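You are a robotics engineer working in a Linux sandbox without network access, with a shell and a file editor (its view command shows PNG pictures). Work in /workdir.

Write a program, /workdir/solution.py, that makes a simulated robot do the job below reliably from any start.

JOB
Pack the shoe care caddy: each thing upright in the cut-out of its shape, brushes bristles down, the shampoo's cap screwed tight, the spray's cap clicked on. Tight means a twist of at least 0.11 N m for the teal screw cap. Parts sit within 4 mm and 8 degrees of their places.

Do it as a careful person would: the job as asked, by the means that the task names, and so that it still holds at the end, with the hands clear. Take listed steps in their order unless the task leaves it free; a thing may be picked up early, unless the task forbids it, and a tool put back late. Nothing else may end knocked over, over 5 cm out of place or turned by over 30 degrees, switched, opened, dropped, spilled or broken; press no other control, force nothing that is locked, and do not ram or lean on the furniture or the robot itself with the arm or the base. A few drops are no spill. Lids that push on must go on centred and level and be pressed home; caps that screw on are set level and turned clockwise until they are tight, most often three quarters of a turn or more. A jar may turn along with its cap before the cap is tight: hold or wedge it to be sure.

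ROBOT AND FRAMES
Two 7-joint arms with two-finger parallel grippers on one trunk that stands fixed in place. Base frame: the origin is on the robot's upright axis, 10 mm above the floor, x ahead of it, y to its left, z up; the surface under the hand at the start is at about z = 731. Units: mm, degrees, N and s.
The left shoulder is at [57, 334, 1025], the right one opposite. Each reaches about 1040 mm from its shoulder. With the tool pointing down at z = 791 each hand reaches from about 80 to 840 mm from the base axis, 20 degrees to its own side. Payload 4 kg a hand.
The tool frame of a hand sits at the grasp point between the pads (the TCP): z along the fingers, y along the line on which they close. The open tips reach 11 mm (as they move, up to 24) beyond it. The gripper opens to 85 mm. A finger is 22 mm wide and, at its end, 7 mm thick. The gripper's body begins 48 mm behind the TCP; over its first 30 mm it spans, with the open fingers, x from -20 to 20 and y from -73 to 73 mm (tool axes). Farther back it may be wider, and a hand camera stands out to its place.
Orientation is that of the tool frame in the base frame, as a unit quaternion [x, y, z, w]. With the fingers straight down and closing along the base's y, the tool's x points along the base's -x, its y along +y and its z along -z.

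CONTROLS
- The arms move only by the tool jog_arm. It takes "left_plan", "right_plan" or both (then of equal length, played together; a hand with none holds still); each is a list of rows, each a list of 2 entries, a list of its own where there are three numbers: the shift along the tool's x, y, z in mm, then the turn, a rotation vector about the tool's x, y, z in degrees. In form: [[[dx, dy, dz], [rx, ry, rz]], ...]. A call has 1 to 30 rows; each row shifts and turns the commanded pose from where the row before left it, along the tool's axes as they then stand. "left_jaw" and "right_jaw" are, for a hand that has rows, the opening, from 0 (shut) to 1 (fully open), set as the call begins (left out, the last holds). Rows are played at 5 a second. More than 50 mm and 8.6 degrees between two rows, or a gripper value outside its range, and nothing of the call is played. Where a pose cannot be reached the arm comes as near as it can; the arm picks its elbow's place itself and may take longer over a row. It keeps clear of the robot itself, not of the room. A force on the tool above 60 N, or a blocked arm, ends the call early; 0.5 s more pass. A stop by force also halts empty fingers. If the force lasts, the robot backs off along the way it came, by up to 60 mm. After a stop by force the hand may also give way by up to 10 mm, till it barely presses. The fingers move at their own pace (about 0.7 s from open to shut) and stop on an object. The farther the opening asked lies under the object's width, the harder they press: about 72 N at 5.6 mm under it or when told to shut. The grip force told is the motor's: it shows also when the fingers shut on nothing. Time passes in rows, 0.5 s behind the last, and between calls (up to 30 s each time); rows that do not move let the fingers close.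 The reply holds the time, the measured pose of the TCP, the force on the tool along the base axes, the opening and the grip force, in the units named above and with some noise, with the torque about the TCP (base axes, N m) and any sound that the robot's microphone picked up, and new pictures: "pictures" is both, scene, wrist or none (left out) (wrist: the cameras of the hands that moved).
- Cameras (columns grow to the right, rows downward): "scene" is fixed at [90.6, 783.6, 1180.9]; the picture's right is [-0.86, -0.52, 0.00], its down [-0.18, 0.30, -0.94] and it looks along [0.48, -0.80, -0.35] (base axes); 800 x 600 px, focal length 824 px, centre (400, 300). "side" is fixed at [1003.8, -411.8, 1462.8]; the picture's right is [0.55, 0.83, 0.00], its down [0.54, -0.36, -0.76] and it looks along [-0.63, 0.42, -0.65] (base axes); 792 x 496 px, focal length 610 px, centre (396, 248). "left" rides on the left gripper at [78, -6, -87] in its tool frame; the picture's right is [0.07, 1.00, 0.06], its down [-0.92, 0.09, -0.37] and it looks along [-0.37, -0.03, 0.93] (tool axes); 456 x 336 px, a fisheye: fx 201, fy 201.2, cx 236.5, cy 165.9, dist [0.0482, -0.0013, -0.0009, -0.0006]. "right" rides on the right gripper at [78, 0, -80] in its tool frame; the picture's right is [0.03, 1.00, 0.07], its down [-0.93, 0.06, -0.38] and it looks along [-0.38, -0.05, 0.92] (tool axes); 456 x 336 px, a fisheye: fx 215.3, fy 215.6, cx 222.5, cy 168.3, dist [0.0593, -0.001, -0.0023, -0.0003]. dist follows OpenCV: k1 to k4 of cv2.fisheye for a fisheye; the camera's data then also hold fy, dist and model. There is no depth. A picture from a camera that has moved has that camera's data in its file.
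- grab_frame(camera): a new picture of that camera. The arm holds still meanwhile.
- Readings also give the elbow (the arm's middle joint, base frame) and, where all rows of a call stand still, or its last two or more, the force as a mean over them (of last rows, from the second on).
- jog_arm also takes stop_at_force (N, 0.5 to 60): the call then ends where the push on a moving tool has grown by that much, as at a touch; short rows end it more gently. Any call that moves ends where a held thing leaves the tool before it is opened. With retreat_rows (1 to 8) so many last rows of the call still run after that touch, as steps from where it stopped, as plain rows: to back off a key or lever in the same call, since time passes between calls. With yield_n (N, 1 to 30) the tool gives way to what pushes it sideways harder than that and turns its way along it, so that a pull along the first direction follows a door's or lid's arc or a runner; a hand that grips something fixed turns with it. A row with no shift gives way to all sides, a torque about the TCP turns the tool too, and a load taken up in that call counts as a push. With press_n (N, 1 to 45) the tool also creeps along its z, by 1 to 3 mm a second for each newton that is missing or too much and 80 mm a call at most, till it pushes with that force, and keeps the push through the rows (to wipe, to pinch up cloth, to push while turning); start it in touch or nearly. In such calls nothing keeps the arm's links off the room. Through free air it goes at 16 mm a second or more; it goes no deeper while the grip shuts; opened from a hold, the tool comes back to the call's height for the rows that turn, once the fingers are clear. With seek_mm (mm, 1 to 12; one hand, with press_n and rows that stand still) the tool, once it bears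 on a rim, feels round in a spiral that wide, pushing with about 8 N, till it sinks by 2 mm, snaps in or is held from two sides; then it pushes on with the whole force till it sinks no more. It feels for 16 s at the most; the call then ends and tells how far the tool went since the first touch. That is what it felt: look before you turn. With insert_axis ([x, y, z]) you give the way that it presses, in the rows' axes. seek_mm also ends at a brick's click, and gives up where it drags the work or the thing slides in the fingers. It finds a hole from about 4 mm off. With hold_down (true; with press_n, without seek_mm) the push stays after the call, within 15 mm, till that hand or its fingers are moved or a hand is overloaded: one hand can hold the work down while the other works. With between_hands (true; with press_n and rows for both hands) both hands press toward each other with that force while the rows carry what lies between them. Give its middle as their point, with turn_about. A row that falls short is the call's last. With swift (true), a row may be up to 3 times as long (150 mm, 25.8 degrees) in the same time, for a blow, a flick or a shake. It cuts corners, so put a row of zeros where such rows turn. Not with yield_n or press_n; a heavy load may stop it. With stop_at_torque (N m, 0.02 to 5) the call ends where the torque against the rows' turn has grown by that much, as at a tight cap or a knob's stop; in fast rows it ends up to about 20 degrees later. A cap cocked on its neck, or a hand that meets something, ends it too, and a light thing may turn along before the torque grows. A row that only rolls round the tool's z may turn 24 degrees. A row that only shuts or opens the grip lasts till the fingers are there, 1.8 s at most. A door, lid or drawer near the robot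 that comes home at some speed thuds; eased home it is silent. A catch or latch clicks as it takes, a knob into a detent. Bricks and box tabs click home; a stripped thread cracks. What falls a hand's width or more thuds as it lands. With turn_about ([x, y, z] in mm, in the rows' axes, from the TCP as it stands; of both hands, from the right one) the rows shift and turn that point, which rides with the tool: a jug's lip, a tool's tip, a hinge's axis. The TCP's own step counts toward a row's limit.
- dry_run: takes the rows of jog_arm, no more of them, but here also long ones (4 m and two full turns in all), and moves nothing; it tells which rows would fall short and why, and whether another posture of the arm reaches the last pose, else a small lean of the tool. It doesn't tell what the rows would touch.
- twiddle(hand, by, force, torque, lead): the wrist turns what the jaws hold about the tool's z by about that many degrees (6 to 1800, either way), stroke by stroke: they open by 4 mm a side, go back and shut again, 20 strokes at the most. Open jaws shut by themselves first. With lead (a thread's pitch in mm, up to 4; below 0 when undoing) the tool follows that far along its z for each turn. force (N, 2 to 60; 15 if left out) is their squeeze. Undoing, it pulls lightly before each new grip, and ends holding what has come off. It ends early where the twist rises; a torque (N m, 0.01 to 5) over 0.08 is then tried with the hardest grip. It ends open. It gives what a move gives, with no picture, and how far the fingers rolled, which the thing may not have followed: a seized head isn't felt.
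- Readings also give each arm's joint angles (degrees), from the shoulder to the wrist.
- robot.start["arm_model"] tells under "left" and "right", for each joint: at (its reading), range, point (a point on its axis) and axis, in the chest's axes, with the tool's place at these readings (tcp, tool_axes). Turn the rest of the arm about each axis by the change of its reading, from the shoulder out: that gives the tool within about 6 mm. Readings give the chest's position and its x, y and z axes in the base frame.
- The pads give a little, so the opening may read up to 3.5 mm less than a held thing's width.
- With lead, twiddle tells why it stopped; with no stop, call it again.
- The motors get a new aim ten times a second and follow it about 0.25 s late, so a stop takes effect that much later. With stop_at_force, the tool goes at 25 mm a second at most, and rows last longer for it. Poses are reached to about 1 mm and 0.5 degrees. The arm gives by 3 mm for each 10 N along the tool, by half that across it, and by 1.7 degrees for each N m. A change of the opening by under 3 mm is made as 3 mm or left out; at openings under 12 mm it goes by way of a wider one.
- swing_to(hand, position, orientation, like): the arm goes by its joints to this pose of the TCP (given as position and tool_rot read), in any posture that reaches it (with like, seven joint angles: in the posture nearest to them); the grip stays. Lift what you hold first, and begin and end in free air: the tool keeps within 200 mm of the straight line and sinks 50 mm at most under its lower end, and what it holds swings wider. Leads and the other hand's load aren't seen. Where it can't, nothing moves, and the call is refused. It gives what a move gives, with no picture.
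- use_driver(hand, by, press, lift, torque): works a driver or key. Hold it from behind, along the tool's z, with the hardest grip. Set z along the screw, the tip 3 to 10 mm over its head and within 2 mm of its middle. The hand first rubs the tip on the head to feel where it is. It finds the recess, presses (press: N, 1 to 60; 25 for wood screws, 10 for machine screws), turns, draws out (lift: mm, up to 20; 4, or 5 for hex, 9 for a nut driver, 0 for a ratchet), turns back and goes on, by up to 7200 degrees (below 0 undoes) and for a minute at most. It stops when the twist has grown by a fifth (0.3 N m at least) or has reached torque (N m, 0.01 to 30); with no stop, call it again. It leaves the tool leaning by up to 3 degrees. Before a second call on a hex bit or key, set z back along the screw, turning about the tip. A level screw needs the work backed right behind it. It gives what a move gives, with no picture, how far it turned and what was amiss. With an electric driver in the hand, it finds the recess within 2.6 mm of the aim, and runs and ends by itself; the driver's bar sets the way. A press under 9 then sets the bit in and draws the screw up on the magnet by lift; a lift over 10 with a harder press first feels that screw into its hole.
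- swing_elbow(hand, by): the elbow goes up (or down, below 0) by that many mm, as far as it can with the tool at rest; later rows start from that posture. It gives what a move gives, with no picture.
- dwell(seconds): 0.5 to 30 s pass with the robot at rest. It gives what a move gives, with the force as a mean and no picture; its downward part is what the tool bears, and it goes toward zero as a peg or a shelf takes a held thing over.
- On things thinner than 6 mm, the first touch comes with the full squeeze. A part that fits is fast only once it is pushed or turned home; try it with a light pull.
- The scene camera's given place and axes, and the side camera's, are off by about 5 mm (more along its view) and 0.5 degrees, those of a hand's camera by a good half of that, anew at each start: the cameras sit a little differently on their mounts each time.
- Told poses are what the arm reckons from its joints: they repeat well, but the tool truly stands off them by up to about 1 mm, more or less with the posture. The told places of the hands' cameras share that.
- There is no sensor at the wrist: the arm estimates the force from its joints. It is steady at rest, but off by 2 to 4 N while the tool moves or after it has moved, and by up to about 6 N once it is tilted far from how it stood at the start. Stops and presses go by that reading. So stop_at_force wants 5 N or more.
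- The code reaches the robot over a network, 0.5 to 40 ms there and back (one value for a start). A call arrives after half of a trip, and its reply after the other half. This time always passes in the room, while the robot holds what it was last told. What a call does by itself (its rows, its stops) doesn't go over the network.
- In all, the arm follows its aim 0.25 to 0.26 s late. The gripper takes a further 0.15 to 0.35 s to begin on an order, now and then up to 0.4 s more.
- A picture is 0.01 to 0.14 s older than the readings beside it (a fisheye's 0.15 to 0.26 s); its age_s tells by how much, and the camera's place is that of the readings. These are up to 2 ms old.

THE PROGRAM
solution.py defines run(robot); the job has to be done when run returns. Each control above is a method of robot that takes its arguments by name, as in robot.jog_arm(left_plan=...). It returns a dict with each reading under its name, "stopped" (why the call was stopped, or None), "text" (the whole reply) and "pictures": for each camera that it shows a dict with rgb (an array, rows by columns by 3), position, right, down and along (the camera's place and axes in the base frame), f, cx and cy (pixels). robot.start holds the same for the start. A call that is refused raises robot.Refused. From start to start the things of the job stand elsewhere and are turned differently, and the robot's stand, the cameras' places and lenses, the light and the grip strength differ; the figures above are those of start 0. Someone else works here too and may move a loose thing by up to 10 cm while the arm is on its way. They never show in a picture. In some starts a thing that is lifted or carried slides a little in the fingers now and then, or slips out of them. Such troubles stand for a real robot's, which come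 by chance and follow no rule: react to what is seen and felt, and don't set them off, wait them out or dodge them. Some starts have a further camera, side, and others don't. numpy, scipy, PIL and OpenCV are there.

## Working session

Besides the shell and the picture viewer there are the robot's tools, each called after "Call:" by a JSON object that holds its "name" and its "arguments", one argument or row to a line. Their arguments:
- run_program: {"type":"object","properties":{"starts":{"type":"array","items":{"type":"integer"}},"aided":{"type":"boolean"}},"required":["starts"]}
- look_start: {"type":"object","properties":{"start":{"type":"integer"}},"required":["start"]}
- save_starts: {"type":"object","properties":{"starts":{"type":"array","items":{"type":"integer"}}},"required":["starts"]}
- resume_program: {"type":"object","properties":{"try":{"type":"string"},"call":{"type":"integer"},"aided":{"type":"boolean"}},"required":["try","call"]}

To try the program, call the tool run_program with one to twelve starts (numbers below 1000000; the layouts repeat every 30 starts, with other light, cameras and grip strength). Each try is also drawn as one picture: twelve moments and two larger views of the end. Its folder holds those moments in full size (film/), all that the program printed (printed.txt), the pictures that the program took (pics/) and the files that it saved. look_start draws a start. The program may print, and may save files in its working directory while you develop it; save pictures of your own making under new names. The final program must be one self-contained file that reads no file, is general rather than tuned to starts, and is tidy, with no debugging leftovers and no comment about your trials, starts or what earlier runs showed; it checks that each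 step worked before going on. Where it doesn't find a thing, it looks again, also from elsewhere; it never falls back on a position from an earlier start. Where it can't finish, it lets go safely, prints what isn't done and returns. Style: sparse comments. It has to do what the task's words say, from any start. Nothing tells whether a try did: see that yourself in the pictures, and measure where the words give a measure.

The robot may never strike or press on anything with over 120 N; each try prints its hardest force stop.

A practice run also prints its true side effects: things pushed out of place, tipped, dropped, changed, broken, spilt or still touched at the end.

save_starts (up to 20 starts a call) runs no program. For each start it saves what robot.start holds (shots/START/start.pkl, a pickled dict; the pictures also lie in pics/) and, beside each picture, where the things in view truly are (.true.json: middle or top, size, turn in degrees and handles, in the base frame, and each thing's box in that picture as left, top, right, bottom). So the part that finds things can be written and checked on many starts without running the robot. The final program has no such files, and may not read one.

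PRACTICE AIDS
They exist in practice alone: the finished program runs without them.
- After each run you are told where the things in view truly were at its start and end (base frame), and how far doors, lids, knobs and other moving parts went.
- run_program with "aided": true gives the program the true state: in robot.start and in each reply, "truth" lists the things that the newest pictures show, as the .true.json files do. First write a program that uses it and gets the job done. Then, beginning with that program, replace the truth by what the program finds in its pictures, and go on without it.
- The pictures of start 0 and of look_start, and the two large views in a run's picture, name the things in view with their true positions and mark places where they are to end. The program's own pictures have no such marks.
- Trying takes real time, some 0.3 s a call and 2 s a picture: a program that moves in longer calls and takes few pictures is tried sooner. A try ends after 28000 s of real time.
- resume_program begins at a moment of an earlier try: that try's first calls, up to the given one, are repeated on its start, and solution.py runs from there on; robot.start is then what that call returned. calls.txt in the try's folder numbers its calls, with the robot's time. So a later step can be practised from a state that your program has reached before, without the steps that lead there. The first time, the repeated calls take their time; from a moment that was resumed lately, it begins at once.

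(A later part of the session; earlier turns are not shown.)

```bash
cd /workdir; sed -n 420,500p dev/m6_task.py; cat dev/m5_plan.py; cat dev/tail_log.py
```

```text
                arm.press(force, [Pose(at_height(goal.p, arm.aim.p[2]), goal.R)], rest=5)
        arm.move(goal + 40 * UP, step=15)
        if not self.rig.heard('snap'):
            raise Setback('the spray cap did not click')

    def advance(self, name):
        """Looks at a thing and takes the next step with it."""
        thing, views = self.lookout.locate(name)
        if name in HOSTS and name not in self.fastened and self.scene.in_place(thing, CAP_TRAVEL[name]):
            if name == 'screw cap':
                self.screw_tight(thing, views)
            elif not self.rig.heard('snap'):
                self.press_home(thing)
            self.fastened.add(name)
        elif self.scene.in_place(thing):
            self.done.add(name)
        elif name in self.scene.capped and norm(thing.pose.p - self.scene.goal(name).p) > 20:
            self.scene.capped.remove(name)
            self.done.remove(HOSTS[name])
        else:
            move = Planner(self.scene, self.arms, name).add_goal().choose(thing.pose)
            if np.isfinite(move.cost):
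                self.shift(thing, move, views)
            else:
                self.make_room(thing)

    def let_go(self):
        """Sets down what a hand still holds and lifts the hands clear."""
        for arm in self.arms:
            with suppress(Setback, self.rig.robot.Refused):
                if arm.hold:
                    thing = arm.hold.thing
                    below = thing.pose + UP * (self.scene.ground(thing.centre) - thing.corners[:, 2].min())
                    self.set_down(arm, self.planner_for(arm).add_stands(thing.pose).best_end() or below)
            self.release(arm)

    def attempt(self, subject, step, *arguments):
        try:
            step(*arguments)
        except (Setback, self.rig.robot.Refused) as trouble:
            self.troubles[subject] = str(trouble)
            self.let_go()
            return False
        return True

    def review(self):
        """Takes off the done list whatever is no longer seen in its place; a cap vouches for what it sits on."""
        self.lookout.check_caddy()
        views = self.lookout.look_around(self.scene.caddy.pose.p, (45, 135, 225, 315), 28, 270)
        for name in self.done - {HOSTS[cap] for cap in self.scene.capped}:
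            thing = self.scene.settle(self.scene.things[name], views, (3, 2))
            if thing.score < 0.35 or not self.scene.in_place(thing):
                self.done.discard(name)

    def pack(self):
        if not any(self.attempt('caddy', self.lookout.survey) for _ in range(3)):
            return
        for last_round in (False, False, True):
            for name, _ in product(KINDS, range(7)):
                if name not in self.done and (name not in HOSTS or HOSTS[name] in self.done):
                    self.attempt(name, self.advance, name)
            if last_round or self.attempt('caddy', self.review) and len(self.done) == len(KINDS):
                return

    def finish(self):
        self.let_go()
        for arm in self.arms:
            self.lookout.park(arm)
        for name in KINDS:
            if name not in self.done:
                print(f'Not done: {name} ({self.troubles.get(name) or self.troubles.get("caddy", "not in its place")}).')
        if len(self.done) == len(KINDS):
            print('The caddy is packed and both caps are on.')


def run(robot):
    job = Job(robot)
    try:
        job.pack()
    finally:
        job.finish()


# ---------------------------------------------------------------- planning

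JAW_ROOM = 14.0
MOST_LEAN = 58.0
EXTRA_STEP = 4.0
ROUND_STEP = 15
# Sideways margin, upward margin, and the cost of coming that near.
MARGINS = np.array([(2, 1.5, np.inf), (4, 2.3, 3), (10, 2.8, 1), (20, 3.2, 0.3)])


class Relief:
    """How high the room is at each place, leaving out some things, for each of the margins."""

    def __init__(self, scene, without=()):
        self.scene = scene
        heights = np.full((600, 900), scene.board.p[2] - BOARD_THICKNESS * scene.scale, np.float32)
        clutter = heights.copy()
        np.maximum.at(clutter, self.cells(scene.clutter), scene.clutter[:, 2] + 5)
        solids = [scene.board(at_height(rectangle(*scene.board_half), 0)),
                  scene.caddy.pose(at_height(CADDY_RIM, RIM_TOP - FOAM_TOP) * scene.scale),
                  scene.caddy.pose(at_height(CADDY_FOAM, 0) * scene.scale)]
        parts = [thing.pose(solid) for name, thing in scene.things.items() if name not in without
                 for solid in thing.shape.solids]
        for solid in solids + sorted(parts, key=lambda part: part[:, 2].max()):
            outline = cv2.convexHull(np.stack(self.cells(solid)[::-1], -1))
            cv2.fillConvexPoly(heights, outline, solid[:, 2].max())
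        heights = np.maximum(heights, cv2.dilate(clutter, np.ones((5, 5))))
        self.tops = np.stack([cv2.dilate(heights, cv2.getStructuringElement(cv2.MORPH_ELLIPSE, (int(wide) + 1,) * 2))
                              + np.float32(high) for wide, high, _ in MARGINS], -1)

    @staticmethod
    def cells(points):
        return (np.clip(points[..., 0] / 2 + 0.5, 0, 599).astype(np.int32),
                np.clip(points[..., 1] / 2 + 450.5, 0, 899).astype(np.int32))

    def depths(self, points):
        """How far the deepest of the points lies under the relief, for each of the margins."""
        return (self.tops[self.cells(points)] - points[..., 2:]).max(-2)

    def cost(self, points):
        """Cost of these points' nearness to what is known, and of their reach out over what is not."""
        beyond = self.scene.off_board(points) * (points[..., 2] < self.scene.board.p[2] + 300)
        return np.where(self.depths(points) > 0, MARGINS[:, 2], 0).sum(-1) + over(beyond.max(-1), 50) / 40

    def free_spots(self, count):
        points = Plan(self.scene.board, np.ceil(self.scene.board_half / 4).astype(int) + 4, 8.0).points
        free = (self.scene.off_board(points) < 0) & (self.depths(points[..., None, :])[..., 0] < 5)
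        room, spots = ndimage.distance_transform_edt(free, 8.0), []
        while len(spots) < count and room.max() > 35:
            spots.append(points.reshape(-1, 3)[room.argmax()])
            room[norm(points - spots[-1]) < 70] = 0
        return spots


@dataclass
class Grasp:
    """The tool's pose in the thing's frame."""
    pose: Pose
    width: float
    cost: float


@lru_cache(maxsize=None)
def gripping_hand(width):
    """The hand as it comes down around a thing, with its finger tips also where they are once shut."""
    tips = [box_points(*box, 8) for box in finger_boxes(width)[:2]]
    return np.concatenate([hand_points(min(width + JAW_ROOM, OPEN)), *tips])


@lru_cache(maxsize=None)
def grasps_of(name, scale):
    shape, grasps = shape_of(name, scale), []
    for across, x, z, cost in KINDS[name].grips:
        point = np.array([x, 0, z]) * scale
        width = shape.holds(point + np.arange(-45, 45, 0.1)[:, None] * across, 0).sum() * 0.1
        square = turn(swing(LEFT, across) if across[1] > -1 else 180 * UP) @ DOWN
        pad = np.array(list(product(np.arange(-9, 10), [width / 2], tip_reach(width) - np.arange(2, 30))))
        for lean, bite in product(range(-180, 180, 15), (8, 4, 0, -4)):
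            R = turn(lean * across) @ square
            pose = Pose(point - R[:, 2] * (tip_reach(width) - bite), R)
            touching = pad[shape.holds(pose(pad), 0.3) & shape.holds(pose(pad * [1, -1, 1]), 0.3)]
            if len(touching) and width < OPEN - 4 and pose.inverse(shape.corners)[:, 2].min() > -35:
                contact, depth = norm(np.ptp(touching, axis=0)), tip_reach(width) - touching[:, 2].min()
                if contact > 6 and depth > 5:
                    grasps.append(Grasp(pose, width, cost + (8 - bite) / 8 + over(12, contact) / 3 + over(9, depth) / 2))
    return grasps


def placed(points, p, R):
    return p[:, None] + points @ R.transpose(0, 2, 1)


def variants(name, pose):
    """The poses in which a thing looks the same; a round one starts with its y axis level."""
    symmetry = KINDS[name].symmetry
    first = heading(pose.R[2]) if not symmetry and 1 < pose.tilt < 179 else 0
    return [Pose(pose.p, pose.R @ rz(first + angle)) for angle in range(0, 360, symmetry or ROUND_STEP)]


@dataclass
class Move:
    """Who takes a thing how, and the variants of its pose that the grasp fits before and after."""
    cost: float
    arm: Arm
    grasp: Grasp
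    start: Pose
    end: Pose


class Planner:
    """Finds the cheapest way of one thing to a goal, with stops on the board where they are needed."""

    def __init__(self, scene, arms, name, grasps=None):
        self.scene, self.arms, self.name = scene, arms, name
        self.grasps, self.relief = grasps or grasps_of(name, scene.scale), Relief(scene, [name])
        self.own = np.array([grasp.cost for grasp in self.grasps])
        self.onward, self.next = np.full((len(arms), len(self.grasps)), np.inf), {}

    def costs(self, pose, relief=None, easy_lean=30):
        """For each arm, grasp and variant of the thing's pose, the cost of having the hand there."""
        frames = np.array([variant.R for variant in variants(self.name, pose)])
        p = pose.p + np.array([frames @ grasp.pose.p for grasp in self.grasps])
        R = np.array([frames @ grasp.pose.R for grasp in self.grasps])
        lean, slant = angle_between(R[..., 2], -UP), np.abs(angle_between(R[..., 1], UP) - 90)
        costs = np.array([arm.strain(p, R) + arm.strain(p + 30 * UP, R) + arm.crossing(p)
                          + turn_between(R, arm.aim.R) / 900 for arm in self.arms])
        costs += np.where((lean < MOST_LEAN) & (slant < 31), (lean / easy_lean) ** 1.5 + (slant / 12) ** 2, np.inf)
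        widths = np.array([grasp.width for grasp in self.grasps])
        for width in set(widths):
            chosen = np.isfinite(costs).any(0) & (widths == width)[:, None]
            if chosen.any():
                costs[:, chosen] += (relief or self.relief).cost(placed(gripping_hand(width), p[chosen], R[chosen]))
        return costs

    def goal_costs(self, pose):
        return self.costs(pose, Relief(self.scene, [self.name, HOSTS.get(self.name)]), easy_lean=11)

    def offer(self, pose, costs, further):
        """Makes this pose the next place for the holds that reach a goal cheapest by way of it."""
        total, poses = costs.min(2) + self.own + further, variants(self.name, pose)
        for hold in zip(*np.nonzero(total < self.onward)):
            self.onward[hold], self.next[hold] = total[hold], poses[costs[hold].argmin()]

    def stands(self, lying):
        """Poses in which the thing can be put down on free parts of the board."""
        kind, sides = KINDS[self.name], resting_sides(self.name)
        turns = [rz(yaw) for yaw in range(0, kind.symmetry or 1, 30)]
        if lying:
            turns += [rz(yaw) @ turn(swing(sides[2 + i], -UP)) for i in kind.flanks for yaw in range(0, 360, 45)]
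        for spot, R in product(self.relief.free_spots(12), turns):
            thing = Thing(self.name, self.scene.scale, Pose(spot, R))
            thing.pose += at_height(spot - thing.centre, spot[2] - thing.corners[:, 2].min())
            if self.scene.off_board(thing.corners).max() < -20 and self.relief.depths(thing.points + 5 * UP).max() < 0:
                yield thing.pose

    def add_goal(self):
        goal = self.scene.goal(self.name)
        self.offer(goal, self.goal_costs(goal), 0)
        return self

    def add_stands(self, start):
        """Makes any free place a goal, except where the thing is."""
        for pose in self.stands(start.tilt > 45):
            if norm(pose.p - start.p) > 40:
                self.offer(pose, self.costs(pose), norm(pose.p - start.p) / 200 + pose.tilt / 20)
        return self

    def add_stops(self, start):
        stops = [(pose, self.costs(pose)) for pose in self.stands(start.tilt > 45)]
        for _, (pose, costs) in product(range(3), stops):
            detour = (norm(pose.p - start.p) + norm(pose.p - self.scene.caddy.pose.p)) / 400
            self.offer(pose, costs, (costs.min(2) + self.onward).min() + EXTRA_STEP + detour)

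    def best_end(self):
        return self.next.get(np.unravel_index(self.onward.argmin(), self.onward.shape))

    def choose(self, start):
        costs = self.costs(start)
        if (costs.min(2) + self.onward).min() > self.onward.min() + EXTRA_STEP:
            self.add_stops(start)
        costs += self.onward[..., None]
        arm, grasp, variant = np.unravel_index(costs.argmin(), costs.shape)
        return Move(costs.min(), self.arms[arm], self.grasps[grasp], variants(self.name, start)[variant],
                    self.next.get((arm, grasp)))

    def stroke(self, pose, steps):
        """The cheapest hold on a round thing in its place, and how far it can be turned clockwise with it."""
        costs = self.goal_costs(pose) + self.own[:, None]
        worst = np.maximum.accumulate([np.roll(costs, step, 2) for step in range(max(steps) + 1)])
        costs = np.array([worst[step] + 30 / (step + 1) for step in steps])
        step, arm, grasp, variant = np.unravel_index(costs.argmin(), costs.shape)
        start = variants(self.name, pose)[variant]
        return Move(costs.min(), self.arms[arm], self.grasps[grasp], start, start), steps[step] * ROUND_STEP


# ---- dev logger
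import pickle as _pk, traceback as _tb, time as _time, sys as _sys, functools as _ft
np.set_printoptions(suppress=True, precision=2, linewidth=220)
_TN={'shampoo':'shoe shampoo bottle','spray can':'rain guard spray can','whitener stick':'whitener stick','lace packet':'red lace packet','sole brush':'long sole brush','oval brush':'oval soft brush','eraser':'yellow suede eraser','wax tin':'leather wax tin','screw cap':'teal screw cap','spray cap':'white spray cap'}
_REC, _TRUTH, _G, _LOG, _EV = [], {}, {'n': 0, 't': 0}, [], []
_print = print
def _log(*a):
    _LOG.append('%4d %6.1f ' % (_G['n'], _G['t']) + ' '.join(str(x) for x in a))
def print(*a):
    _log('#', *a); _EV.append(' '.join(str(x) for x in a)[:110])
_call = Rig.call
def _rcall(self, control, **a):
    try:
        r = _call(self, control, **a)
    except self.robot.Refused as e:
        _log('! REFUSED', control, e); _EV.append('refused ' + control); raise
    _G['n'] += 1; _G['t'] = r.get('time_s', _G['t'])
    _TRUTH.update({t['name']: t for t in r.get('truth') or []})
    if control == 'grab_frame':
        arm = self.arms[a['camera'] == 'right']; pic = dict(r['pictures'][a['camera']]); pic.pop('rgb')
        sc = _G['job'].scene
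        _REC.append(dict(n=_G['n'], side=arm.side, pic=pic, tool=(arm.pose.p, arm.pose.R), opening=arm.opening, truth=dict(_TRUTH),
                         things={k: (t.pose.p, t.pose.R) for k, t in sc.things.items()} if sc else {}, cad=(sc.caddy.pose.p, sc.caddy.pose.R) if sc else None,
                         hold=arm.hold and (arm.hold.thing.name, arm.hold.pose.p, arm.hold.pose.R)))
        _log('.   look', arm.side)
    else:
        side = a.get('hand') or ('left' if 'left_plan' in a else 'right' if 'right_plan' in a else _G.get('side', 'left')); _G['side'] = side
        arm = self.arms[side == 'right']
        extra = [l[:150] for l in r['text'].split('\n') if not l.startswith(('left_', 'right_', 'chest', 'time_s', 'left joints', 'right joints'))]
        lean, yaw = lean_and_yaw(arm.pose.R); _G.setdefault('T', []).append(arm.read('torque')[2])
        opts = {k: round(v, 2) for k, v in a.items() if isinstance(v, (int, float))}
        _log('!  ' if extra else '.  ', control[:5], side[0], len(a.get(side + '_plan', ())), opts, arm.pose.p, 'yaw %.1f' % yaw, lean[:2].round(), 'F', arm.read('contact_force'), 'T', arm.read('torque'),
             'w', arm.opening, arm.read('grasp_force'), *extra, '| q', arm.read('joint angles').round())
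        _EV.extend(l[:60] for l in extra if 'heard' in l or 'reach' in l or 'left the' in l or 'block' in l)
    return r
Rig.call = _rcall
def _err(th):
    t = _TRUTH.get(_TN[th.name]); s = '%s at %s tilt %.0f sc %.2f' % (th.name, th.centre.round(1), th.pose.tilt, th.score)
    if t: s += ' | err %s tilt %.0f yaw %.1f' % ((th.centre - t['centre']).round(1), t['tilt'], wrap(heading(th.pose.R[:, 0]) - t['yaw'], th.kind.symmetry) if th.kind.symmetry and t['tilt'] < 45 else 0)
    return s
def _wrap(cls, name, after=None, before=None):
    f = getattr(cls, name)
    @_ft.wraps(f)
    def g(self, *a, **k):
        if before: _log('>', name, before(self, *a, **k))
        r = f(self, *a, **k)
        if after: _log('<', name, after(r, self, *a, **k))
        return r
    setattr(cls, name, g)
def _d(a, b):
    m = a.inverse @ b
    return '%s %s' % ((b.p - a.p).round(2), (a.R @ turn_of(m.R)).round(1))
def _gap(arm, e):
    gap = arm.hold.thing.pose.p[2] - e.p[2]
    if gap > CAP_TRAVEL.get(arm.hold.thing.name, 0) + 3 or gap < -3: _EV.append('%s gap %.0f' % (arm.hold.thing.name[-6:], gap))
    return '%s gap %.1f off %s' % (arm.hold.thing.name, gap, (arm.hold.thing.pose.p - e.p)[:2])
def _miss(sc, th):
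    if th.name in HOSTS and HOSTS[th.name] not in sc.things or sc.off_caddy(th.centre) > 0: return ''
    return 'goal miss %s' % (sc.goal(th.name).inverse @ th.pose).p.round(1)
_wrap(Lookout, 'examine', lambda r, s, lead: _err(r[0]) + ' belief %.2f ' % s.scene.belief(r[0]) + _miss(s.scene, r[0]))
_wrap(Lookout, 'track', lambda r, s, arm, th, v: _err(th))
_wrap(Lookout, 'sweep', before=lambda s, arm: arm.side)
_wrap(Lookout, 'recover_caddy', lambda r, *a: (_EV.append('recover caddy %s' % r), r))
_wrap(Lookout, 'survey', lambda r, s: 'scale %.3f ' % s.scene.scale + ' '.join('%s %.2f' % (k[-5:], s.scene.belief(t)) for k, t in s.scene.things.items()))
_wrap(Caddy, 'refit', lambda r, s, v, *a: '%.2f n %d %s yaw %.2f' % (r, len(v), s.pose.p, heading(s.pose.R[:, 0])))
_wrap(Hold, 'follow', lambda r, s, v: (r and _EV.append('slid %s %.0f' % (s.thing.name[-6:], norm(s.pose.p - s.first_pose.p))), '%s %s ' % (r, _d(s.first_pose, s.pose)) + _err(s.thing).split('|')[-1])[1])
_wrap(Job, 'lower', lambda r, s, arm, e: _gap(arm, e))
_wrap(Job, 'insert', lambda r, s, arm, e, sp: '%s gap %.1f' % (r, arm.hold.thing.pose.p[2] - e.p[2]))
_wrap(Job, 'holds_twist', lambda r, s, arm, *a: (_EV.append('twist %.2f' % (_G['T'][-2] - _G['T'][-1])), r))
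_wrap(Job, 'press_home', before=lambda s, c: _EV.append('press home'))
_wrap(Job, 'advance', before=lambda s, n: '=== ' + n)
_wrap(Job, 'make_room', before=lambda s, t: (_EV.append('make room ' + t.name), t.name))
_wrap(Job, 'review', lambda r, s: sorted(set(KINDS) - s.done))
_wrap(Job, 'reach_for', before=lambda s, th, m, v: '%s cost %.1f w %.1f grasp %s lean %.0f/%.0f end %s' % (m.arm.side, m.cost, m.grasp.width, m.grasp.pose.p.round(), angle_between((m.start @ m.grasp.pose).R[:, 2], -UP), angle_between((m.end @ m.grasp.pose).R[:, 2], -UP), m.end.p.round()))
def _sinit(self, text):
    Exception.__init__(self, text); _log('! SETBACK', text); _EV.append('%d SETBACK %s' % (_G['n'], text))
    _G['setbacks'] = _G.get('setbacks', 0) + 1 + 2 * ('not found' in text)
    if _G['setbacks'] > _LIMIT: raise RuntimeError('too many setbacks')
Setback.__init__ = _sinit
_LIMIT = 5
def _main(job):
    job.pack()
def run(robot):
    _TRUTH.update({t['name']: t for t in robot.start.get('truth') or []})
    t0 = _time.time(); job = _G['job'] = Job(robot)
    try:
        _main(job)
        job.finish()
    except Exception:
        _log(_tb.format_exc()); _EV.append(_tb.format_exc()[-90:])
    sc = job.scene
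    _pk.dump(dict(rec=_REC, cams={a.side: (a.camera.fix.p, a.camera.fix.R, a.camera.grey) for a in job.arms},
                  scene=sc and dict(scale=sc.scale, cutouts=sc.caddy.cutouts, board=(sc.board.p, sc.board.R, sc.board_half), clutter=sc.clutter)), open('rec.pkl', 'wb'))
    open('log.txt', 'w').write('\n'.join(_LOG) + '\n')
    _print('calls %d t %.0f real %.0f cpu %.0f |' % (_G['n'], _G['t'], _time.time() - t0, _time.process_time()), ' | '.join(e + ('*%d' % len(list(g))).replace('*1', '') for e, g in __import__('itertools').groupby(_EV))[:900])
```

```bash
cd /workdir; cat dev/m4_things.py; cat dev/t_plan.py
```

```text
# ---------------------------------------------------------------- things

@lru_cache(maxsize=None)
def shape_of(name, scale):
    return Shape(KINDS[name].parts, scale)


@lru_cache(maxsize=None)
def resting_sides(name):
    """Directions in the thing's own frame that can point down while it rests; the first is its foot."""
    kind = KINDS[name]
    sides = rim_points(kind.outline, 1000)[1] if len(kind.outline) <= 6 else ellipse(1, 1, 4 if kind.symmetry else 360)
    return np.array([-UP, UP, *at_height(sides, 0)])


class Thing:
    def __init__(self, name, scale, pose):
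        self.name, self.scale, self.pose = name, scale, pose
        self.kind, self.shape = KINDS[name], shape_of(name, scale)
        self.score, self.held = 0.0, False

    def at(self, pose):
        return Thing(self.name, self.scale, pose)

    @property
    def centre(self):
        return self.pose(self.shape.centre)

    @property
    def corners(self):
        return self.pose(self.shape.corners)

    @property
    def points(self):
        return self.pose(np.concatenate([self.shape.corners, self.shape.skin]))

    @property
    def flipped(self):
        return self.at(self.pose.turned(180 * self.pose.R[:, 1], self.centre))

    def hides(self, eye, points):
        hidden = norm(np.cross(unit(points - eye), self.centre - eye)) < self.shape.radius
        if hidden.any():
            hidden[hidden] = self.shape.first_hit(self.pose.inverse(eye), self.pose.inverse(points[hidden])) < 1
        return hidden

    def colour_match(self, views, others, shifts=np.zeros((1, 3))):
        """For each shift of the pose, the share of the visible surface that has the right colour."""
        matched = total = 0
        for view in views:
            points, colours, weights = self.shape.surface(self.pose.inverse(view.pose.p))
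            points = self.pose(points)
            weights = weights * view.sees(points, others)
            matched += likeness(sample(view.tone, view.project(points + shifts[:, None])), colours) @ weights
            total += weights.sum()
        return matched / max(total, 5)

    def unevenness(self, views, others):
        """Above 0 if the patches that should show a pattern do, below 0 if they are plain."""
        total = 0.0
        for view, (patch, normal) in product(views, self.kind.uneven):
            points = self.pose(patch)
            way = view.pose.p - points.mean(0)
            facing = dot(self.pose.R @ normal, unit(way))
            if facing > 0.3 and view.sees(points, others).all():
                shade, trend = np.log(sample(view.rgb, view.project(points))[:, 1] + 0.05), np.c_[patch, np.ones(len(patch))]
                spread = np.std(shade - trend @ np.linalg.lstsq(trend, shade, rcond=None)[0])
                total += (min(spread, 0.2) - 0.06) * (facing * 200 / norm(way)) ** 2
        return total

    def slide(self, views, others):
        """Shifts the pose along its longest level axis to where the colours match best."""
        spans = at_height((self.pose.R * np.ptp(self.shape.corners, axis=0)).T, 0)
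        shifts = np.linspace(-0.3, 0.3, 13)[:, None] * spans[norm(spans).argmax()]
        matches = self.colour_match(views, others, shifts)
        self.pose += shifts[matches.argmax()]
        return matches.max()

    def trace(self, view, reach, others):
        """Looks across the expected edges, within `reach` mm, for steps with the right colours."""
        points, across, inner, outer, weights = self.shape.contour(self.pose.inverse(view.pose.p))
        points, across = self.pose(points), across @ self.pose.R.T
        reach = max(round(2 * reach * view.picture['f'] / norm(self.centre - view.pose.p)) / 2, 1.5)
        pixels, offsets, span = view.profiles(points, across, reach)
        tone, light = sample(view.tone, pixels), sample(view.light, pixels)
        inside, outside = likeness(tone, inner[:, None]), likeness(tone, outer[:, None])
        outside[outer == GROUND] = 1 - 0.7 * inside[outer == GROUND]
        strength = norm(slope(light))
        contrast = (strength / (light.mean(2) + 0.004) ** 0.55 / view.camera.grey.mean()) ** 2
        merit = contrast / (contrast + 0.005) * (0.15 + 0.85 * np.roll(inside, 3, 1) * np.roll(outside, -4, 1))
        offset, merit = best_peak(strength, merit * (1 - 0.3 * (offsets / reach) ** 2), offsets)
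        return points, across, offset * span, merit, weights * view.sees(points, others) / 3, span

    def rate(self, views, others=()):
        """How well the pictures bear the pose out, from 0 to 1."""
        _, _, misses, merit, weights, span = map(np.concatenate, zip(*[self.trace(v, 2.0, others) for v in views]))
        edges = (merit * np.exp(-misses ** 2 / (span ** 2 + 1))) @ weights / max(weights.sum(), 5)
        self.score = float(np.sqrt(edges * self.colour_match(views, others)[0]))
        return self.score

    def fit(self, views, reaches, others=(), slack=(50, 50, 50, 50, 50, 50), axes=np.eye(3)):
        """Moves the pose onto the edges; slack is how far it may well be off along and about the axes."""
        prior = np.kron(np.eye(2), axes.T) / np.array(slack)[:, None]
        first_centre, first_turn = self.centre, self.pose.R
        for reach in reaches:
            found = map(np.concatenate, zip(*[self.trace(view, reach, others) for view in views]))
            points, across, misses, merit, weights, span = found
            strayed = np.r_[self.centre - first_centre, turn_of(self.pose.R @ first_turn.T)]
            damping = np.diag([3 / reach] * 3 + [1.5 / reach] * 3)
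            no_spin = np.r_[0, 0, 0, self.pose.R[:, 2]] * (self.kind.symmetry == 0)
            step = robust_step(rigid_rows(points, across, self.centre), misses, merit * weights / 4,
                               np.maximum(0.3 * span + 0.15, reach / 4), np.vstack([prior, damping, no_spin]),
                               np.r_[-prior @ strayed, np.zeros(7)])
            self.pose = self.pose.turned(step[3:], self.centre) + step[:3]
        return self


class Scene:
    """What is known of the work place."""

    def __init__(self, caddy, views):
        self.caddy, self.things, self.clutter = caddy, {}, np.zeros((0, 3))
        self.capped = set()
        self.find_board(views)

    @property
    def scale(self):
        return self.caddy.scale

    def find_board(self, views):
        frame = Pose(at_height(self.caddy.pose.p, self.caddy.foot), np.eye(3))
        plan = Plan(frame, (192, 256), 5.0)
        edges = plan.mean_edges(views, 0.03)
        yaw = plan.match(edges, [BOARD], range(0, 180, 2), self.scale * np.linspace(0.92, 1.08, 7))[2]
        sizes = self.scale * np.array(list(product(np.linspace(0.9, 1.1, 11), repeat=2)))
        fits = [plan.match(edges, [BOARD * size], yaw + np.arange(-2, 3)) for size in sizes]
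        best = np.argmax([fit[0] for fit in fits])
        self.board = Pose(frame(at_height(fits[best][1], 0)), rz(fits[best][2]))
        self.board_half = BOARD[0] * sizes[best]

    def off_board(self, points):
        return (np.abs(self.board.inverse(points)[..., :2]) - self.board_half).max(-1)

    def off_caddy(self, points):
        return (np.abs(self.caddy.pose.inverse(points)[..., :2]) - CADDY_RIM[0] * self.scale).max(-1)

    def ground(self, points):
        level = self.board.p[2] - BOARD_THICKNESS * self.scale * (self.off_board(points) > 0)
        return np.where(self.off_caddy(points) < 0, self.caddy.pose.p[2], level)

    def around(self, name):
        return [self.caddy, *(other for other in self.things.values() if other.name != name)]

    def goal(self, name):
        if name not in HOSTS:
            return self.caddy.seat(name)
        return Pose(self.things[HOSTS[name]].pose(UP * CAP_SEATS[name] * self.scale), self.caddy.pose.R)

    def in_place(self, thing, rise=0.0):
        """Whether the thing sits at its goal, or up to `rise` above it."""
        miss, symmetry = self.goal(thing.name).inverse @ thing.pose, thing.kind.symmetry
        askew = abs(wrap(heading(miss.R[:, 0]), symmetry)) if symmetry > 60 else 0
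        return norm(miss(thing.shape.centre)[:2]) < 3.5 and -4 < miss.p[2] < 3.5 + rise and miss.tilt < 7 and askew < 7

    def follow_caddy(self, views, guess=None):
        """Fits the caddy's pose anew, and moves what it carries along; false if it isn't there."""
        before, things = self.caddy.pose, list(self.things.values())
        riders = {thing: before.inverse @ thing.pose for thing in things
                  if self.off_caddy(thing.centre) < 0 and not thing.held}

        def put(pose):
            self.caddy.pose = pose
            for thing, seat in riders.items():
                thing.pose = pose @ seat

        put(guess or before)
        reaches = (8, 5, 3, 2, 1.5) if guess else (3, 2, 1.5)
        found = self.caddy.refit(views, reaches, things, {thing.name for thing in riders}) > 0.7
        put(self.caddy.pose if found else before)
        return found

    def find_clutter(self, views):
        """Points beside the board that look colourful in nearly every picture."""
        points = Plan(self.board, np.ceil((self.board_half + 230) / 4).astype(int), 8.0).points
        points = (points[self.off_board(points) > 12][:, None] + UP * np.arange(0, 320, 10.0)[:, None]).reshape(-1, 3)
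        colourful, plain = np.zeros((2, len(points)))
        for view in views:
            mask = (norm(view.tone[..., :2]) > 0.075).astype(np.float32)
            for thing in self.things.values():
                outline = cv2.convexHull(view.project(thing.corners).round().astype(np.int32))
                cv2.polylines(cv2.fillConvexPoly(mask, outline, 0), [outline], True, 0, 5)
            pixels = view.project(points)
            seen, shown = sample(view.open_view, pixels), sample(mask, pixels)
            colourful, plain = colourful + seen * shown, plain + seen * (1 - shown)
            points, colourful, plain = (values[plain < 2.5] for values in (points, colourful, plain))
        points = points[colourful > 3.5 + 4 * plain]
        _, column, filled = np.unique(points[:, :2], axis=0, return_inverse=True, return_counts=True)
        self.clutter = points[filled[column] * 35 > points[:, 2] - self.board.p[2]]

    def best_views(self, point, views, count, others=()):
        """Near pictures that show the point from different sides."""
        probes = point + 25 * np.concatenate([np.eye(3), -np.eye(3)[:2]])
        worth = np.array([view.sees(probes, others).mean() ** 3 / norm(view.pose.p - point) for view in views])
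        ways, chosen = np.array([view.pose.p - point for view in views]), []
        while len(chosen) < count and worth.max() > 1e-4:
            best = worth.argmax()
            chosen.append(views[best])
            worth *= np.clip(angle_between(ways, ways[best]) / 40, 0.25, 1)
            worth[best] = 0
        return chosen

    def spots(self, name, views, count):
        """Places where the thing's colours show in all the pictures at once."""
        plan = Plan(self.board, np.ceil((self.board_half + 130) / 3).astype(int), 6.0)
        heights = np.arange(9, max(KINDS[name].mark[1], 20) + 12, 9) * self.scale
        points = at_height(plan.points, self.ground(plan.points))[:, :, None] + UP * heights[:, None]
        total, weight = np.zeros((2, *points.shape[:3]))
        for view in views:
            pixels = view.project(points)
            trust = sample(view.open_view, pixels) * (300 / norm(points - view.pose.p)) ** 2
            mask = np.max([likeness(view.tone, COLOUR_INDEX[colour]) for colour in KINDS[name].mark[0]], axis=0)
            total, weight = total + trust * sample(mask, pixels), weight + trust
        votes = (total / (weight + 0.3)) ** 2
        votes = ndimage.gaussian_filter(votes, (1.5, 1.5, 0.7)) - 0.7 * ndimage.gaussian_filter(votes, (7, 7, 0.7))
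        best, found = votes.max(2) * (1 - ramp(self.off_board(plan.points), 0, 250)), []
        while len(found) < count and best.max() > 0.03:
            cell = np.unravel_index(best.argmax(), best.shape)
            found.append(points[cell][votes[cell].argmax()])
            best[norm(plan.points - plan.points[cell]) < 45] = 0
        return found

    def rest(self, thing):
        """The thing laid flat on the side that is nearest to being down."""
        sides = resting_sides(thing.name) @ thing.pose.R.T
        tip = swing(sides[sides[:, 2].argmin()], -UP)
        return thing.at(thing.pose.turned(tip, thing.centre)), norm(tip)

    def settle(self, thing, views, reaches=(6, 6, 4, 3, 2)):
        """The pose after a free fit, or level on the ground where the pictures allow that as well."""
        others = self.around(thing.name)
        free = thing.at(thing.pose).fit(views, reaches, others)
        level, tip = self.rest(free)
        free.rate(views, others)
        if tip > 14:
            return free
        drop = self.ground(level.centre) - level.corners[:, 2].min()
        level.pose += UP * drop * (abs(drop) < 5)
        level.fit(views, (3, 2), others, (50, 50, 0.3, 0.01, 0.01, 50)).rate(views, others)
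        return level if level.score > free.score - 0.05 else free

    def guesses(self, name, spot):
        kind, sides = KINDS[name], resting_sides(name)
        distinct = 2 + max((len(sides) - 2) * kind.symmetry // 360, 1)
        for side in sides[:distinct]:
            group = []
            for yaw in range(0, (kind.symmetry or 1) if side[2] else 360, 20):
                R = rz(yaw) @ (turn([180, 0, 0]) if side[2] > 0 else turn(swing(side, -UP)))
                thing = Thing(name, self.scale, Pose(spot - R[:, 2] * kind.mark[1] * self.scale, R))
                thing.pose += UP * (self.ground(thing.centre) - thing.corners[:, 2].min())
                group.append(thing)
            yield group

    def identify(self, name, spot, views):
        """The pose near a spot that best explains the pictures."""
        others = self.around(name)
        views, found = self.best_views(spot, views, 5, others), []
        for group in self.guesses(name, spot) if views else ():
            matches = np.array([thing.slide(views[:3], others) for thing in group])
            tried = [group[i] for i in np.argsort(-matches)[:4] if matches[i] > 0.2]
            for thing in tried:
                thing.fit(views[:3], (12, 9, 6, 4), others, (50, 50, 8, 8, 8, 50)).rate(views[:3], others)
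            if tried:
                found.append(self.settle(max(tried, key=lambda thing: thing.score), views))
                if found[0].score > 0.68 and found[0].pose.tilt < 1:
                    break
        return max(found, key=self.belief, default=None)

    def belief(self, thing):
        """The score, less what speaks against the pose."""
        lift = thing.corners[:, 2].min() - self.ground(thing.corners).min()
        sink = 18 if self.off_caddy(thing.centre) < 0 else 7
        afloat = 0 if thing.name in HOSTS and lift > 60 else over(lift, 17) + over(-lift, sink)
        joined = [{cap, HOSTS[cap]} for cap in self.capped]
        clash = max((other.shape.holds(other.pose.inverse(thing.pose(thing.shape.skin)), 1).mean()
                     for other in self.around(thing.name)[1:] if {thing.name, other.name} not in joined), default=0)
        return (thing.score - 0.04 * (thing.pose.tilt > 45) - 0.03 * (thing.pose.tilt > 135) - clash
                - over(self.off_board(thing.centre), 40) / 800 - afloat / 60)

    def search(self, name, views, rejected=()):
        found = []
        for spot in self.spots(name, views, 8):
            thing = self.identify(name, spot, views)
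            if thing and all(norm(thing.centre - other.centre) > 20 for other in rejected):
                found.append(thing)
                if self.belief(thing) > 0.68:
                    break
        return max(found, key=self.belief, default=None)

    def right_way(self, thing, views):
        """Settles which end is the top, where the outline leaves that open."""
        flipped, others = thing.flipped, self.around(thing.name)
        if thing.kind.uneven or thing.name == 'eraser':
            gain = flipped.unevenness(views, others) - thing.unevenness(views, others)
            if gain > 0.03 * thing.pose.R[2, 2]:
                thing.pose = flipped.pose
        return thing
from offline import *
for L in eval(sys.argv[1]):
    sc,rig=scene_of(L); sc.capped=set(); out=[]; t=time.time()
    for name in KINDS:
        if name not in sc.things: continue
        goal=sc.goal(name); txt=name[-5:]
        for k in range(4):
            m=Planner(sc,rig.arms,name).add_goal().choose(sc.things[name].pose)
            if not np.isfinite(m.cost): txt+=' NONE'; sc.things[name].pose=goal; break
            l=lambda P:angle_between((P@m.grasp.pose).R[:,2],-UP)
            txt+=' %s%.1f'%(m.arm.side[0],m.cost)+('(%.0f/%.0f)'%(l(m.start),l(m.end)) if l(m.start)+l(m.end)>1 else '')
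            sc.things[name].pose=m.end
            if norm(m.end.p-goal.p)<1: break
        if k or m.cost>2 or len(sys.argv)>2: out.append(txt)
    print(L,'%.0fs'%(time.time()-t),' | '.join(out),flush=True)
```

```bash
cd /workdir/dev; export OMP_NUM_THREADS=1 OPENBLAS_NUM_THREADS=1; (python t_plan.py 'range(0,15)' > /tmp/p1.txt 2>&1 &) ; python t_plan.py 'range(15,30)' > /tmp/p2.txt 2>&1; sleep 20; cat /tmp/p1.txt /tmp/p2.txt
```

```text
Traceback (most recent call last):
  File "/workdir/dev/t_plan.py", line 3, in <module>
    sc,rig=scene_of(L); sc.capped=set(); out=[]; t=time.time()
           ~~~~~~~~^^^
  File "/workdir/dev/offline.py", line 18, in scene_of
    return sc,Rig(FakeRobot(layout))
                  ~~~~~~~~~^^^^^^^^
  File "/workdir/dev/offline.py", line 4, in __init__
    def __init__(s,st): s.start=pickle.load(open(f'shots/{st}/start.pkl','rb'))
                                            ~~~~^^^^^^^^^^^^^^^^^^^^^^^^^^^^^^
FileNotFoundError: [Errno 2] No such file or directory: 'shots/0/start.pkl'
Traceback (most recent call last):
  File "/workdir/dev/t_plan.py", line 3, in <module>
    sc,rig=scene_of(L); sc.capped=set(); out=[]; t=time.time()
           ~~~~~~~~^^^
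  File "/workdir/dev/offline.py", line 18, in scene_of
    return sc,Rig(FakeRobot(layout))
                  ~~~~~~~~~^^^^^^^^
  File "/workdir/dev/offline.py", line 4, in __init__
    def __init__(s,st): s.start=pickle.load(open(f'shots/{st}/start.pkl','rb'))
                                            ~~~~^^^^^^^^^^^^^^^^^^^^^^^^^^^^^^
FileNotFoundError: [Errno 2] No such file or directory: 'shots/15/start.pkl'
```

```bash
cd /workdir; cat dev/m2_shapes.py
```

```text
# ---------------------------------------------------------------- shapes

def ellipse(a, b, count=32):
    angles = np.arange(count) * 2 * np.pi / count
    return np.c_[a * np.cos(angles), b * np.sin(angles)]


def circle(radius):
    return ellipse(radius, radius)


def rectangle(a, b):
    return np.array([[a, b], [-a, b], [-a, -b], [a, -b]], float)


def rounded(a, b, radius):
    arcs = ellipse(radius, radius, 12)[(np.arange(4)[:, None] * 3 + np.arange(4)) % 12]
    return (rectangle(a - radius, b - radius)[:, None] + arcs).reshape(-1, 2)


def along(starts, ends, gap):
    """Evenly spread points on segments: the points, their segment and the length each stands for."""
    lengths = norm(ends - starts)
    counts = np.maximum(np.round(lengths / gap), 1).astype(int)
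    index = np.repeat(np.arange(len(counts)), counts)
    share = (np.arange(len(index)) - (np.cumsum(counts) - counts)[index] + 0.5) / counts[index]
    return starts[index] + (ends - starts)[index] * share[:, None], index, (lengths / counts)[index]


def rim_points(outline, gap):
    """Points along an outline and its outward normals there."""
    ends = np.roll(outline, -1, 0)
    points, index, _ = along(outline, ends, gap)
    return points, (unit(ends - outline)[:, ::-1] * [1, -1])[index]


def grown(outline, margin):
    after = unit(np.roll(outline, -1, 0) - outline)[:, ::-1] * [1, -1]
    before = np.roll(after, 1, 0)
    return outline + margin * (before + after) / (1 + dot(before, after))[:, None]


def prism(outline, bottom, top, colour):
    return [(bottom, outline, colour), (top, outline, colour)]


def mouth(radius):
    return [(at_height(np.concatenate([circle(radius * k)[::2] for k in (0.25, 0.5, 0.75, 1)]), 0), -UP)]


def lettering(half, bottom, top):
    patch = np.array(list(product([half], np.linspace(-0.7, 0.7, 10) * half, np.linspace(bottom, top, 14))))
    return [(patch @ rz(yaw).T, rz(yaw)[:, 0]) for yaw in (0, 90, 180, 270)]


@dataclass
class Kind:
    """A thing at the kit's nominal size.

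    parts: convex stacks of rings (height, outline, colour of the surface from the ring on).
    symmetry: the turn about its axis that maps it on itself, 0 if it is round.
    mark: the colours by which it is spotted, and their height on it.
    grips: (direction in which the jaws close, x and z of the point between the pads, cost).
    squeeze: how far the jaws are set under its width.
    uneven: patches (points, normal) whose pattern tells its two ends apart.
    flanks: the sides on which it may be laid down.
    """
    parts: list
    symmetry: int
    mark: tuple
    grips: list
    squeeze: float = 7.0
    uneven: list = ()
    flanks: tuple = (0,)

    @property
    def outline(self):
        return max((ring[1] for part in self.parts for ring in part), key=lambda o: np.ptp(o, axis=0).prod())


# Hue and its tolerance; saturation where the colour begins, is sure and ends; least and most brightness (foam: 1).
COLOURS = {
    'any': (0, 89, -9, -8, 9, -9, 9),
    'tan': (62, 8, 0.04, 0.10, 0.21, 0.3, 2.5),
    'brown': (46, 13, 0.02, 0.07, 0.27, 0.1, 1.1),
    'yellow': (78, 8, 0.06, 0.14, 0.32, 0.3, 2.5),
    'red': (29, 9, 0.06, 0.20, 1, 0.15, 2),
    'orange': (61, 13, 0.08, 0.19, 1, 0.1, 2.5),
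    'label': (65, 25, -0.005, 0.012, 0.07, 0.4, 3),
    'teal': (-158, 10, 0.03, 0.11, 1, 0.1, 2),
    'white': (56, 15, -0.003, 0.012, 0.045, 0.42, 3),
    'steel': (56, 15, -0.035, -0.01, 0.045, 0.42, 3),
    'gold': (80, 16, 0.03, 0.08, 0.3, 0.08, 2),
    'green': (155, 15, 0.02, 0.07, 0.3, 0.3, 1.6),
    'blue': (-117, 9, 0.08, 0.14, 1, 0.1, 1.5),
    'black': (-107, 45, -0.06, -0.03, 0.06, -1, 0.2),
    'bristle': (69, 20, 0, 0.03, 0.1, 0.03, 1.1),
}
COLOUR_TABLE = np.array(list(COLOURS.values()), np.float32)
COLOUR_INDEX = {name: i for i, name in enumerate(COLOURS)}
ANY, GROUND = COLOUR_INDEX['any'], -1

BLOCK, OVAL, BOTTLE = rounded(58.6, 15.5, 7.7), ellipse(40.3, 15.6), ellipse(25.7, 14.8)
WEDGE = np.array([[22.3, -11.6], [13.5, 11.6], [-13.5, 11.6], [-22.3, -11.6]])
KINDS = {
    'eraser': Kind(
        [prism(WEDGE, 0, 33.9, 'yellow')], 360, (['yellow'], 17),
        [(LEFT, 0, 25, 0), (-LEFT, 0, 25, 0), (UP, 0, 17, 2), (-UP, 0, 17, 2)], squeeze=5.0, flanks=(0, 1, 2)),
    'oval brush': Kind(
        [prism(OVAL, 19.6, 33.3, 'brown') + [(36, grown(OVAL, -2.7), 'brown')],
         prism(grown(OVAL, -3.4), 0, 19.6, 'bristle')], 180, (['brown'], 27),
        [(LEFT, 0, 27, 0), (AHEAD, 0, 26, 5), (UP, 22, 18, 2), (-UP, 22, 18, 2)], flanks=(1,)),
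    'sole brush': Kind(
        [prism(BLOCK, 19.8, 34, 'tan') + [(36, grown(BLOCK, -2), 'tan')],
         prism(grown(BLOCK, -5), 0, 19.8, 'black')], 180, (['tan'], 27),
        [(LEFT, 0, 28, 0), (LEFT, 22, 28, 2), (LEFT, -22, 28, 2), (UP, 22, 18, 2), (-UP, 22, 18, 2)], flanks=(1,)),
    'wax tin': Kind(
        [[(0, circle(25.7), 'gold'), (29.4, circle(26.7), 'gold'), (30.2, circle(25.9), 'gold'),
          (30.3, circle(21.8), 'green')]], 0, (['green', 'gold'], 15),
        [(LEFT, 0, 26, 0), (LEFT, 0, 14, 2)]),
    'whitener stick': Kind(
        [prism(ellipse(13.4, 13.4, 6) @ rz(30)[:2, :2], 0, 48.6, 'white'),
         prism(circle(10.9), 48.6, 78, 'teal')], 60, (['teal'], 64),
        [(AHEAD, 0, 41, 0), (LEFT, 0, 66, 4), (LEFT, 0, 36, 5)]),
    'lace packet': Kind(
        [prism(rectangle(16.6, 16.6), 0, 56.1, 'red')], 90, (['red'], 28),
        [(LEFT, 0, 42, 0), (LEFT, 0, 26, 1.5)], squeeze=2.3, uneven=lettering(16.6, 33, 51)),
    'shampoo': Kind(
        [[(0, BOTTLE, 'orange'), (21.7, BOTTLE, 'label'), (67.8, BOTTLE, 'orange'), (71.5, BOTTLE, 'orange'),
          (83, BOTTLE * 0.835, 'orange'), (87.1, BOTTLE * 0.62, 'orange')],
         prism(circle(8), 87.1, 100.2, 'orange')], 180, (['orange'], 80),
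        [(LEFT, 0, 62, 0), (LEFT, 0, 32, 2), (AHEAD, 0, 62, 4), (AHEAD, 0, 32, 6)], flanks=(0, 1)),
    'screw cap': Kind(
        [prism(circle(12.6), 0, 17, 'teal')], 0, (['teal'], 9),
        [(LEFT, 0, 11.5, 0), (LEFT, 0, 7, 2)], uneven=mouth(10)),
    'spray can': Kind(
        [[(0, circle(19.9), 'steel'), (2.5, circle(19.9), 'blue'), (86.1, circle(19.9), 'steel'),
          (92, circle(17), 'steel')],
         prism(circle(17), 92, 99.6, 'steel') + [(104.6, circle(7), 'steel')],
         prism(circle(5.6), 104.6, 115.3, 'white')], 0, (['blue'], 45),
        [(LEFT, 0, 75, 0), (LEFT, 0, 48, 2)]),
    'spray cap': Kind(
        [prism(circle(19.6), 0, 29, 'white')], 0, (['white'], 15),
        [(LEFT, 0, 18, 0), (LEFT, 0, 12, 2)], squeeze=2.0, uneven=mouth(16.5)),
}
HOSTS = {'screw cap': 'shampoo', 'spray cap': 'spray can'}
CAP_SEATS = {'screw cap': 88.0, 'spray cap': 91.0}
CAP_TRAVEL = {'screw cap': 6.0, 'spray cap': 4.5}
PITCH = 3.0
BOARD, CADDY_RIM, CADDY_FOAM = rectangle(390, 175), rectangle(140, 95), rectangle(131.8, 86.9)
RIM_TOP, FOAM_TOP, CUT_FLOOR, CUT_PLAY, BOARD_THICKNESS = 28.0, 26.0, 12.2, 1.0, 12.0


class Shape:
    def __init__(self, parts, scale):
        self.faces, self.colours, self.first, self.solids, edges = [], [], [], [], []
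        for part in parts:
            rings = [at_height(outline, z) * scale for z, outline, _ in part]
            count, base = len(rings[0]), len(self.faces)
            self.first.append(base)
            self.solids.append(np.concatenate(rings))
            self.faces += [rings[0][::-1], rings[-1]]
            self.colours += [part[0][2], part[-1][2]]
            for level, ring in enumerate(rings):
                band = base + 2 + level * count
                for i in range(count):
                    j, top = (i + 1) % count, level == len(rings) - 1
                    edges.append((ring[i], ring[j], band - count + i if level else base, base + 1 if top else band + i))
                    if not top:
                        self.faces.append(np.array([ring[i], ring[j], rings[level + 1][j], rings[level + 1][i]]))
                        self.colours.append(part[level][2])
                        edges.append((ring[j], rings[level + 1][j], band + i, band + j))
        self.colours = np.array([COLOUR_INDEX[name] for name in self.colours])
        self.middles = np.array([face.mean(0) for face in self.faces])
        areas = np.array([np.cross(face, np.roll(face, -1, 0)).sum(0) / 2 for face in self.faces])
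        self.normals = unit(areas)
        self.offsets = dot(self.normals, self.middles)
        starts, ends, *sides = map(np.array, zip(*edges))
        self.corners = np.unique(starts, axis=0)
        self.height = self.corners[:, 2].max()
        self.centre = UP * self.height / 2
        self.radius = norm(self.corners - self.centre).max()
        self.edge_points, index, self.edge_lengths = along(starts, ends, 3.0)
        self.edge_ways, self.edge_faces = unit(ends - starts)[index], np.array(sides).T[index]
        self.skin, self.skin_faces = self.scatter(norm(areas), 300)

    def scatter(self, areas, count):
        random = np.random.default_rng(0)
        faces = np.searchsorted(np.cumsum(areas) / areas.sum(), (np.arange(count) + 0.5) / count)
        points = []
        for face in faces:
            ring, (share, depth) = self.faces[face], random.random(2)
            i = random.integers(len(ring))
            rim = ring[i] * share + ring[i - 1] * (1 - share)
            points.append(self.middles[face] + (rim - self.middles[face]) * np.sqrt(depth))
        return np.array(points), faces

    def holds(self, points, margin):
        outside = np.maximum.reduceat(points @ self.normals.T - self.offsets, self.first, axis=1)
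        return outside.min(1) < margin

    def first_hit(self, eye, points, margin=-0.3):
        """The share of the way from the eye to each point at which the ray enters the shape."""
        rate = (points - eye) @ self.normals.T
        share = (self.offsets - self.normals @ eye + margin) / np.where(rate == 0, 1e-9, rate)
        enter = np.maximum.reduceat(np.where(rate < 0, share, 0), self.first, axis=1)
        leave = np.minimum.reduceat(np.where(rate >= 0, share, np.inf), self.first, axis=1)
        return np.where(enter < leave, enter, np.inf).min(1)

    def contour(self, eye):
        """Visible edges: points, outward normals across the view, colours on both sides, weights."""
        front = (self.normals @ eye > self.offsets)[self.edge_faces]
        faces = np.where(front[:, :1], self.edge_faces, self.edge_faces[:, ::-1])
        rim = front[:, 0] != front[:, 1]
        crease = dot(*self.normals[faces.T]) < 0.55
        keep = rim | front[:, 0] & (crease | np.not_equal(*self.colours[faces.T]))
        points, faces, rim = self.edge_points[keep], faces[keep], rim[keep]
        across = np.cross(self.edge_ways[keep], unit(points - eye))
        weights = norm(across) * self.edge_lengths[keep]
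        across = unit(across) * np.sign(dot(across, points - self.middles[faces[:, 0]]))[:, None]
        inner = self.colours[faces[:, 0]]
        outer = np.where(rim, GROUND, self.colours[faces[:, 1]])
        seen = np.ones(len(points), bool)
        if len(self.first) > 1:
            seen = self.first_hit(eye, points) > 1
            outer[rim & np.isfinite(self.first_hit(eye, points + 2 * across))] = ANY
        return points[seen], across[seen], inner[seen], outer[seen], weights[seen]

    def surface(self, eye):
        """Visible surface points, their colours and weights."""
        facing = dot(self.normals[self.skin_faces], unit(eye - self.skin))
        seen = facing > 0.15
        if len(self.first) > 1:
            seen[seen] = self.first_hit(eye, self.skin[seen]) > 1
        return self.skin[seen], self.colours[self.skin_faces[seen]], facing[seen]
```

```bash
cd /workdir; export OMP_NUM_THREADS=1 OPENBLAS_NUM_THREADS=1; (python dev/t_plan.py 'range(0,15)' > /tmp/p1.txt 2>&1 &) ; python dev/t_plan.py 'range(15,30)' > /tmp/p2.txt 2>&1; sleep 20; cat /tmp/p1.txt /tmp/p2.txt
```

```text
0 2s brush r3.6
1 7s raser r2.2 | brush l3.1(15/15) | brush l4.3 | ampoo l20.4(15/15) l9.5(45/45) l0.2 | w cap r2.0 | y can r2.1(15/15)
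2 2s raser r3.4(15/15) | brush r4.0(15/15) | x tin l2.6 | acket r2.2(15/15) | y cap r2.1(15/15)
3 3s brush r2.0 | x tin l5.4(15/15) | stick l2.6(15/15) | ampoo l2.1 | w cap l3.0(15/15) | y can r2.1(15/15) | y cap r2.2(15/15)
4 2s brush l2.9(15/15) | brush l7.1(15/15) | ampoo l2.8(15/15) | w cap l3.7(15/15)
5 3s x tin l3.7(15/15) | stick l6.3 r0.2 | y can r2.1(15/15) | y cap r2.1(15/15)
6 4s brush l2.5(15/15) | brush r11.6(15/15) | acket r16.9(45/45) l0.9
7 2s brush r5.5 | w cap r2.7
8 2s brush l2.2 | brush r3.6 | stick l6.0(30/30) | ampoo l6.3(15/15) | w cap l3.6(15/15) | y can r2.1(15/15) | y cap r2.0(15/15)
9 2s brush r2.2 | x tin r4.3(15/15)
10 5s brush r3.5 | w cap NONE
11 3s brush NONE | brush r3.7 | stick l2.1(15/15) | acket l7.4(30/30) | y can r2.8(15/15) | y cap r2.5(15/15)
12 2s brush l2.4(15/15) | stick r6.1(30/30) | acket r2.4(15/15) | ampoo r3.5(15/15) | w cap r3.7(15/15) | y can r2.1(15/15) | y cap r2.0(15/15)
13 2s brush r3.5
14 1s 
15 2s stick l2.4(15/15) | y can r2.1(15/15) | y cap r2.0(15/15)
16 2s brush l3.9(15/15) | brush r3.5 | stick r3.3(15/15) | ampoo r6.5(30/30) | w cap l3.4(15/15) | y can r2.2(15/15) | y cap r2.5(15/15)
17 3s brush l3.0(15/15) | brush r7.7(15/15) | ampoo l9.5 r4.4(15/15) | w cap l6.7(30/30) | y can r2.0(15/15) | y cap r2.1(15/15)
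18 3s raser r8.4(15/15)
19 4s raser r8.8(15/15) r0.5 | brush r3.8 | x tin r5.3(5/15) | stick l2.0 | y cap r4.6(9/15)
20 2s brush l4.0(15/15) | brush r2.8 | stick l2.4(15/15) | y cap r2.0(15/15)
21 3s brush l5.7 r0.3 | brush r7.7(15/15) | x tin l4.1(15/15) | w cap l4.4(15/15)
22 1s brush l4.0(15/15) | brush r3.6 | ampoo r2.2 | w cap r3.8(15/15) | y cap r2.1(15/15)
23 4s brush r4.9 | x tin l4.9(15/15) | stick l2.6(15/15) | acket r16.2(45/45) r0.2 | w cap l3.2(15/15) | y can r2.1(15/15) | y cap r2.1(15/15)
24 2s brush r3.7 | w cap l3.2(15/15)
25 2s raser r3.0(15/15) | brush r4.2(15/15) | x tin l4.5(15/15) | acket r2.2(15/15)
26 2s raser l3.9(6/15) | stick l2.4(15/15)
27 1s brush r3.5 | stick l2.5(15/15)
28 2s raser r2.7(15/15)
29 4s brush l2.7(15/15) | brush r8.4(15/15) | acket r18.2(45/45) l0.3 | ampoo l6.7(15/15) | w cap l2.8
```

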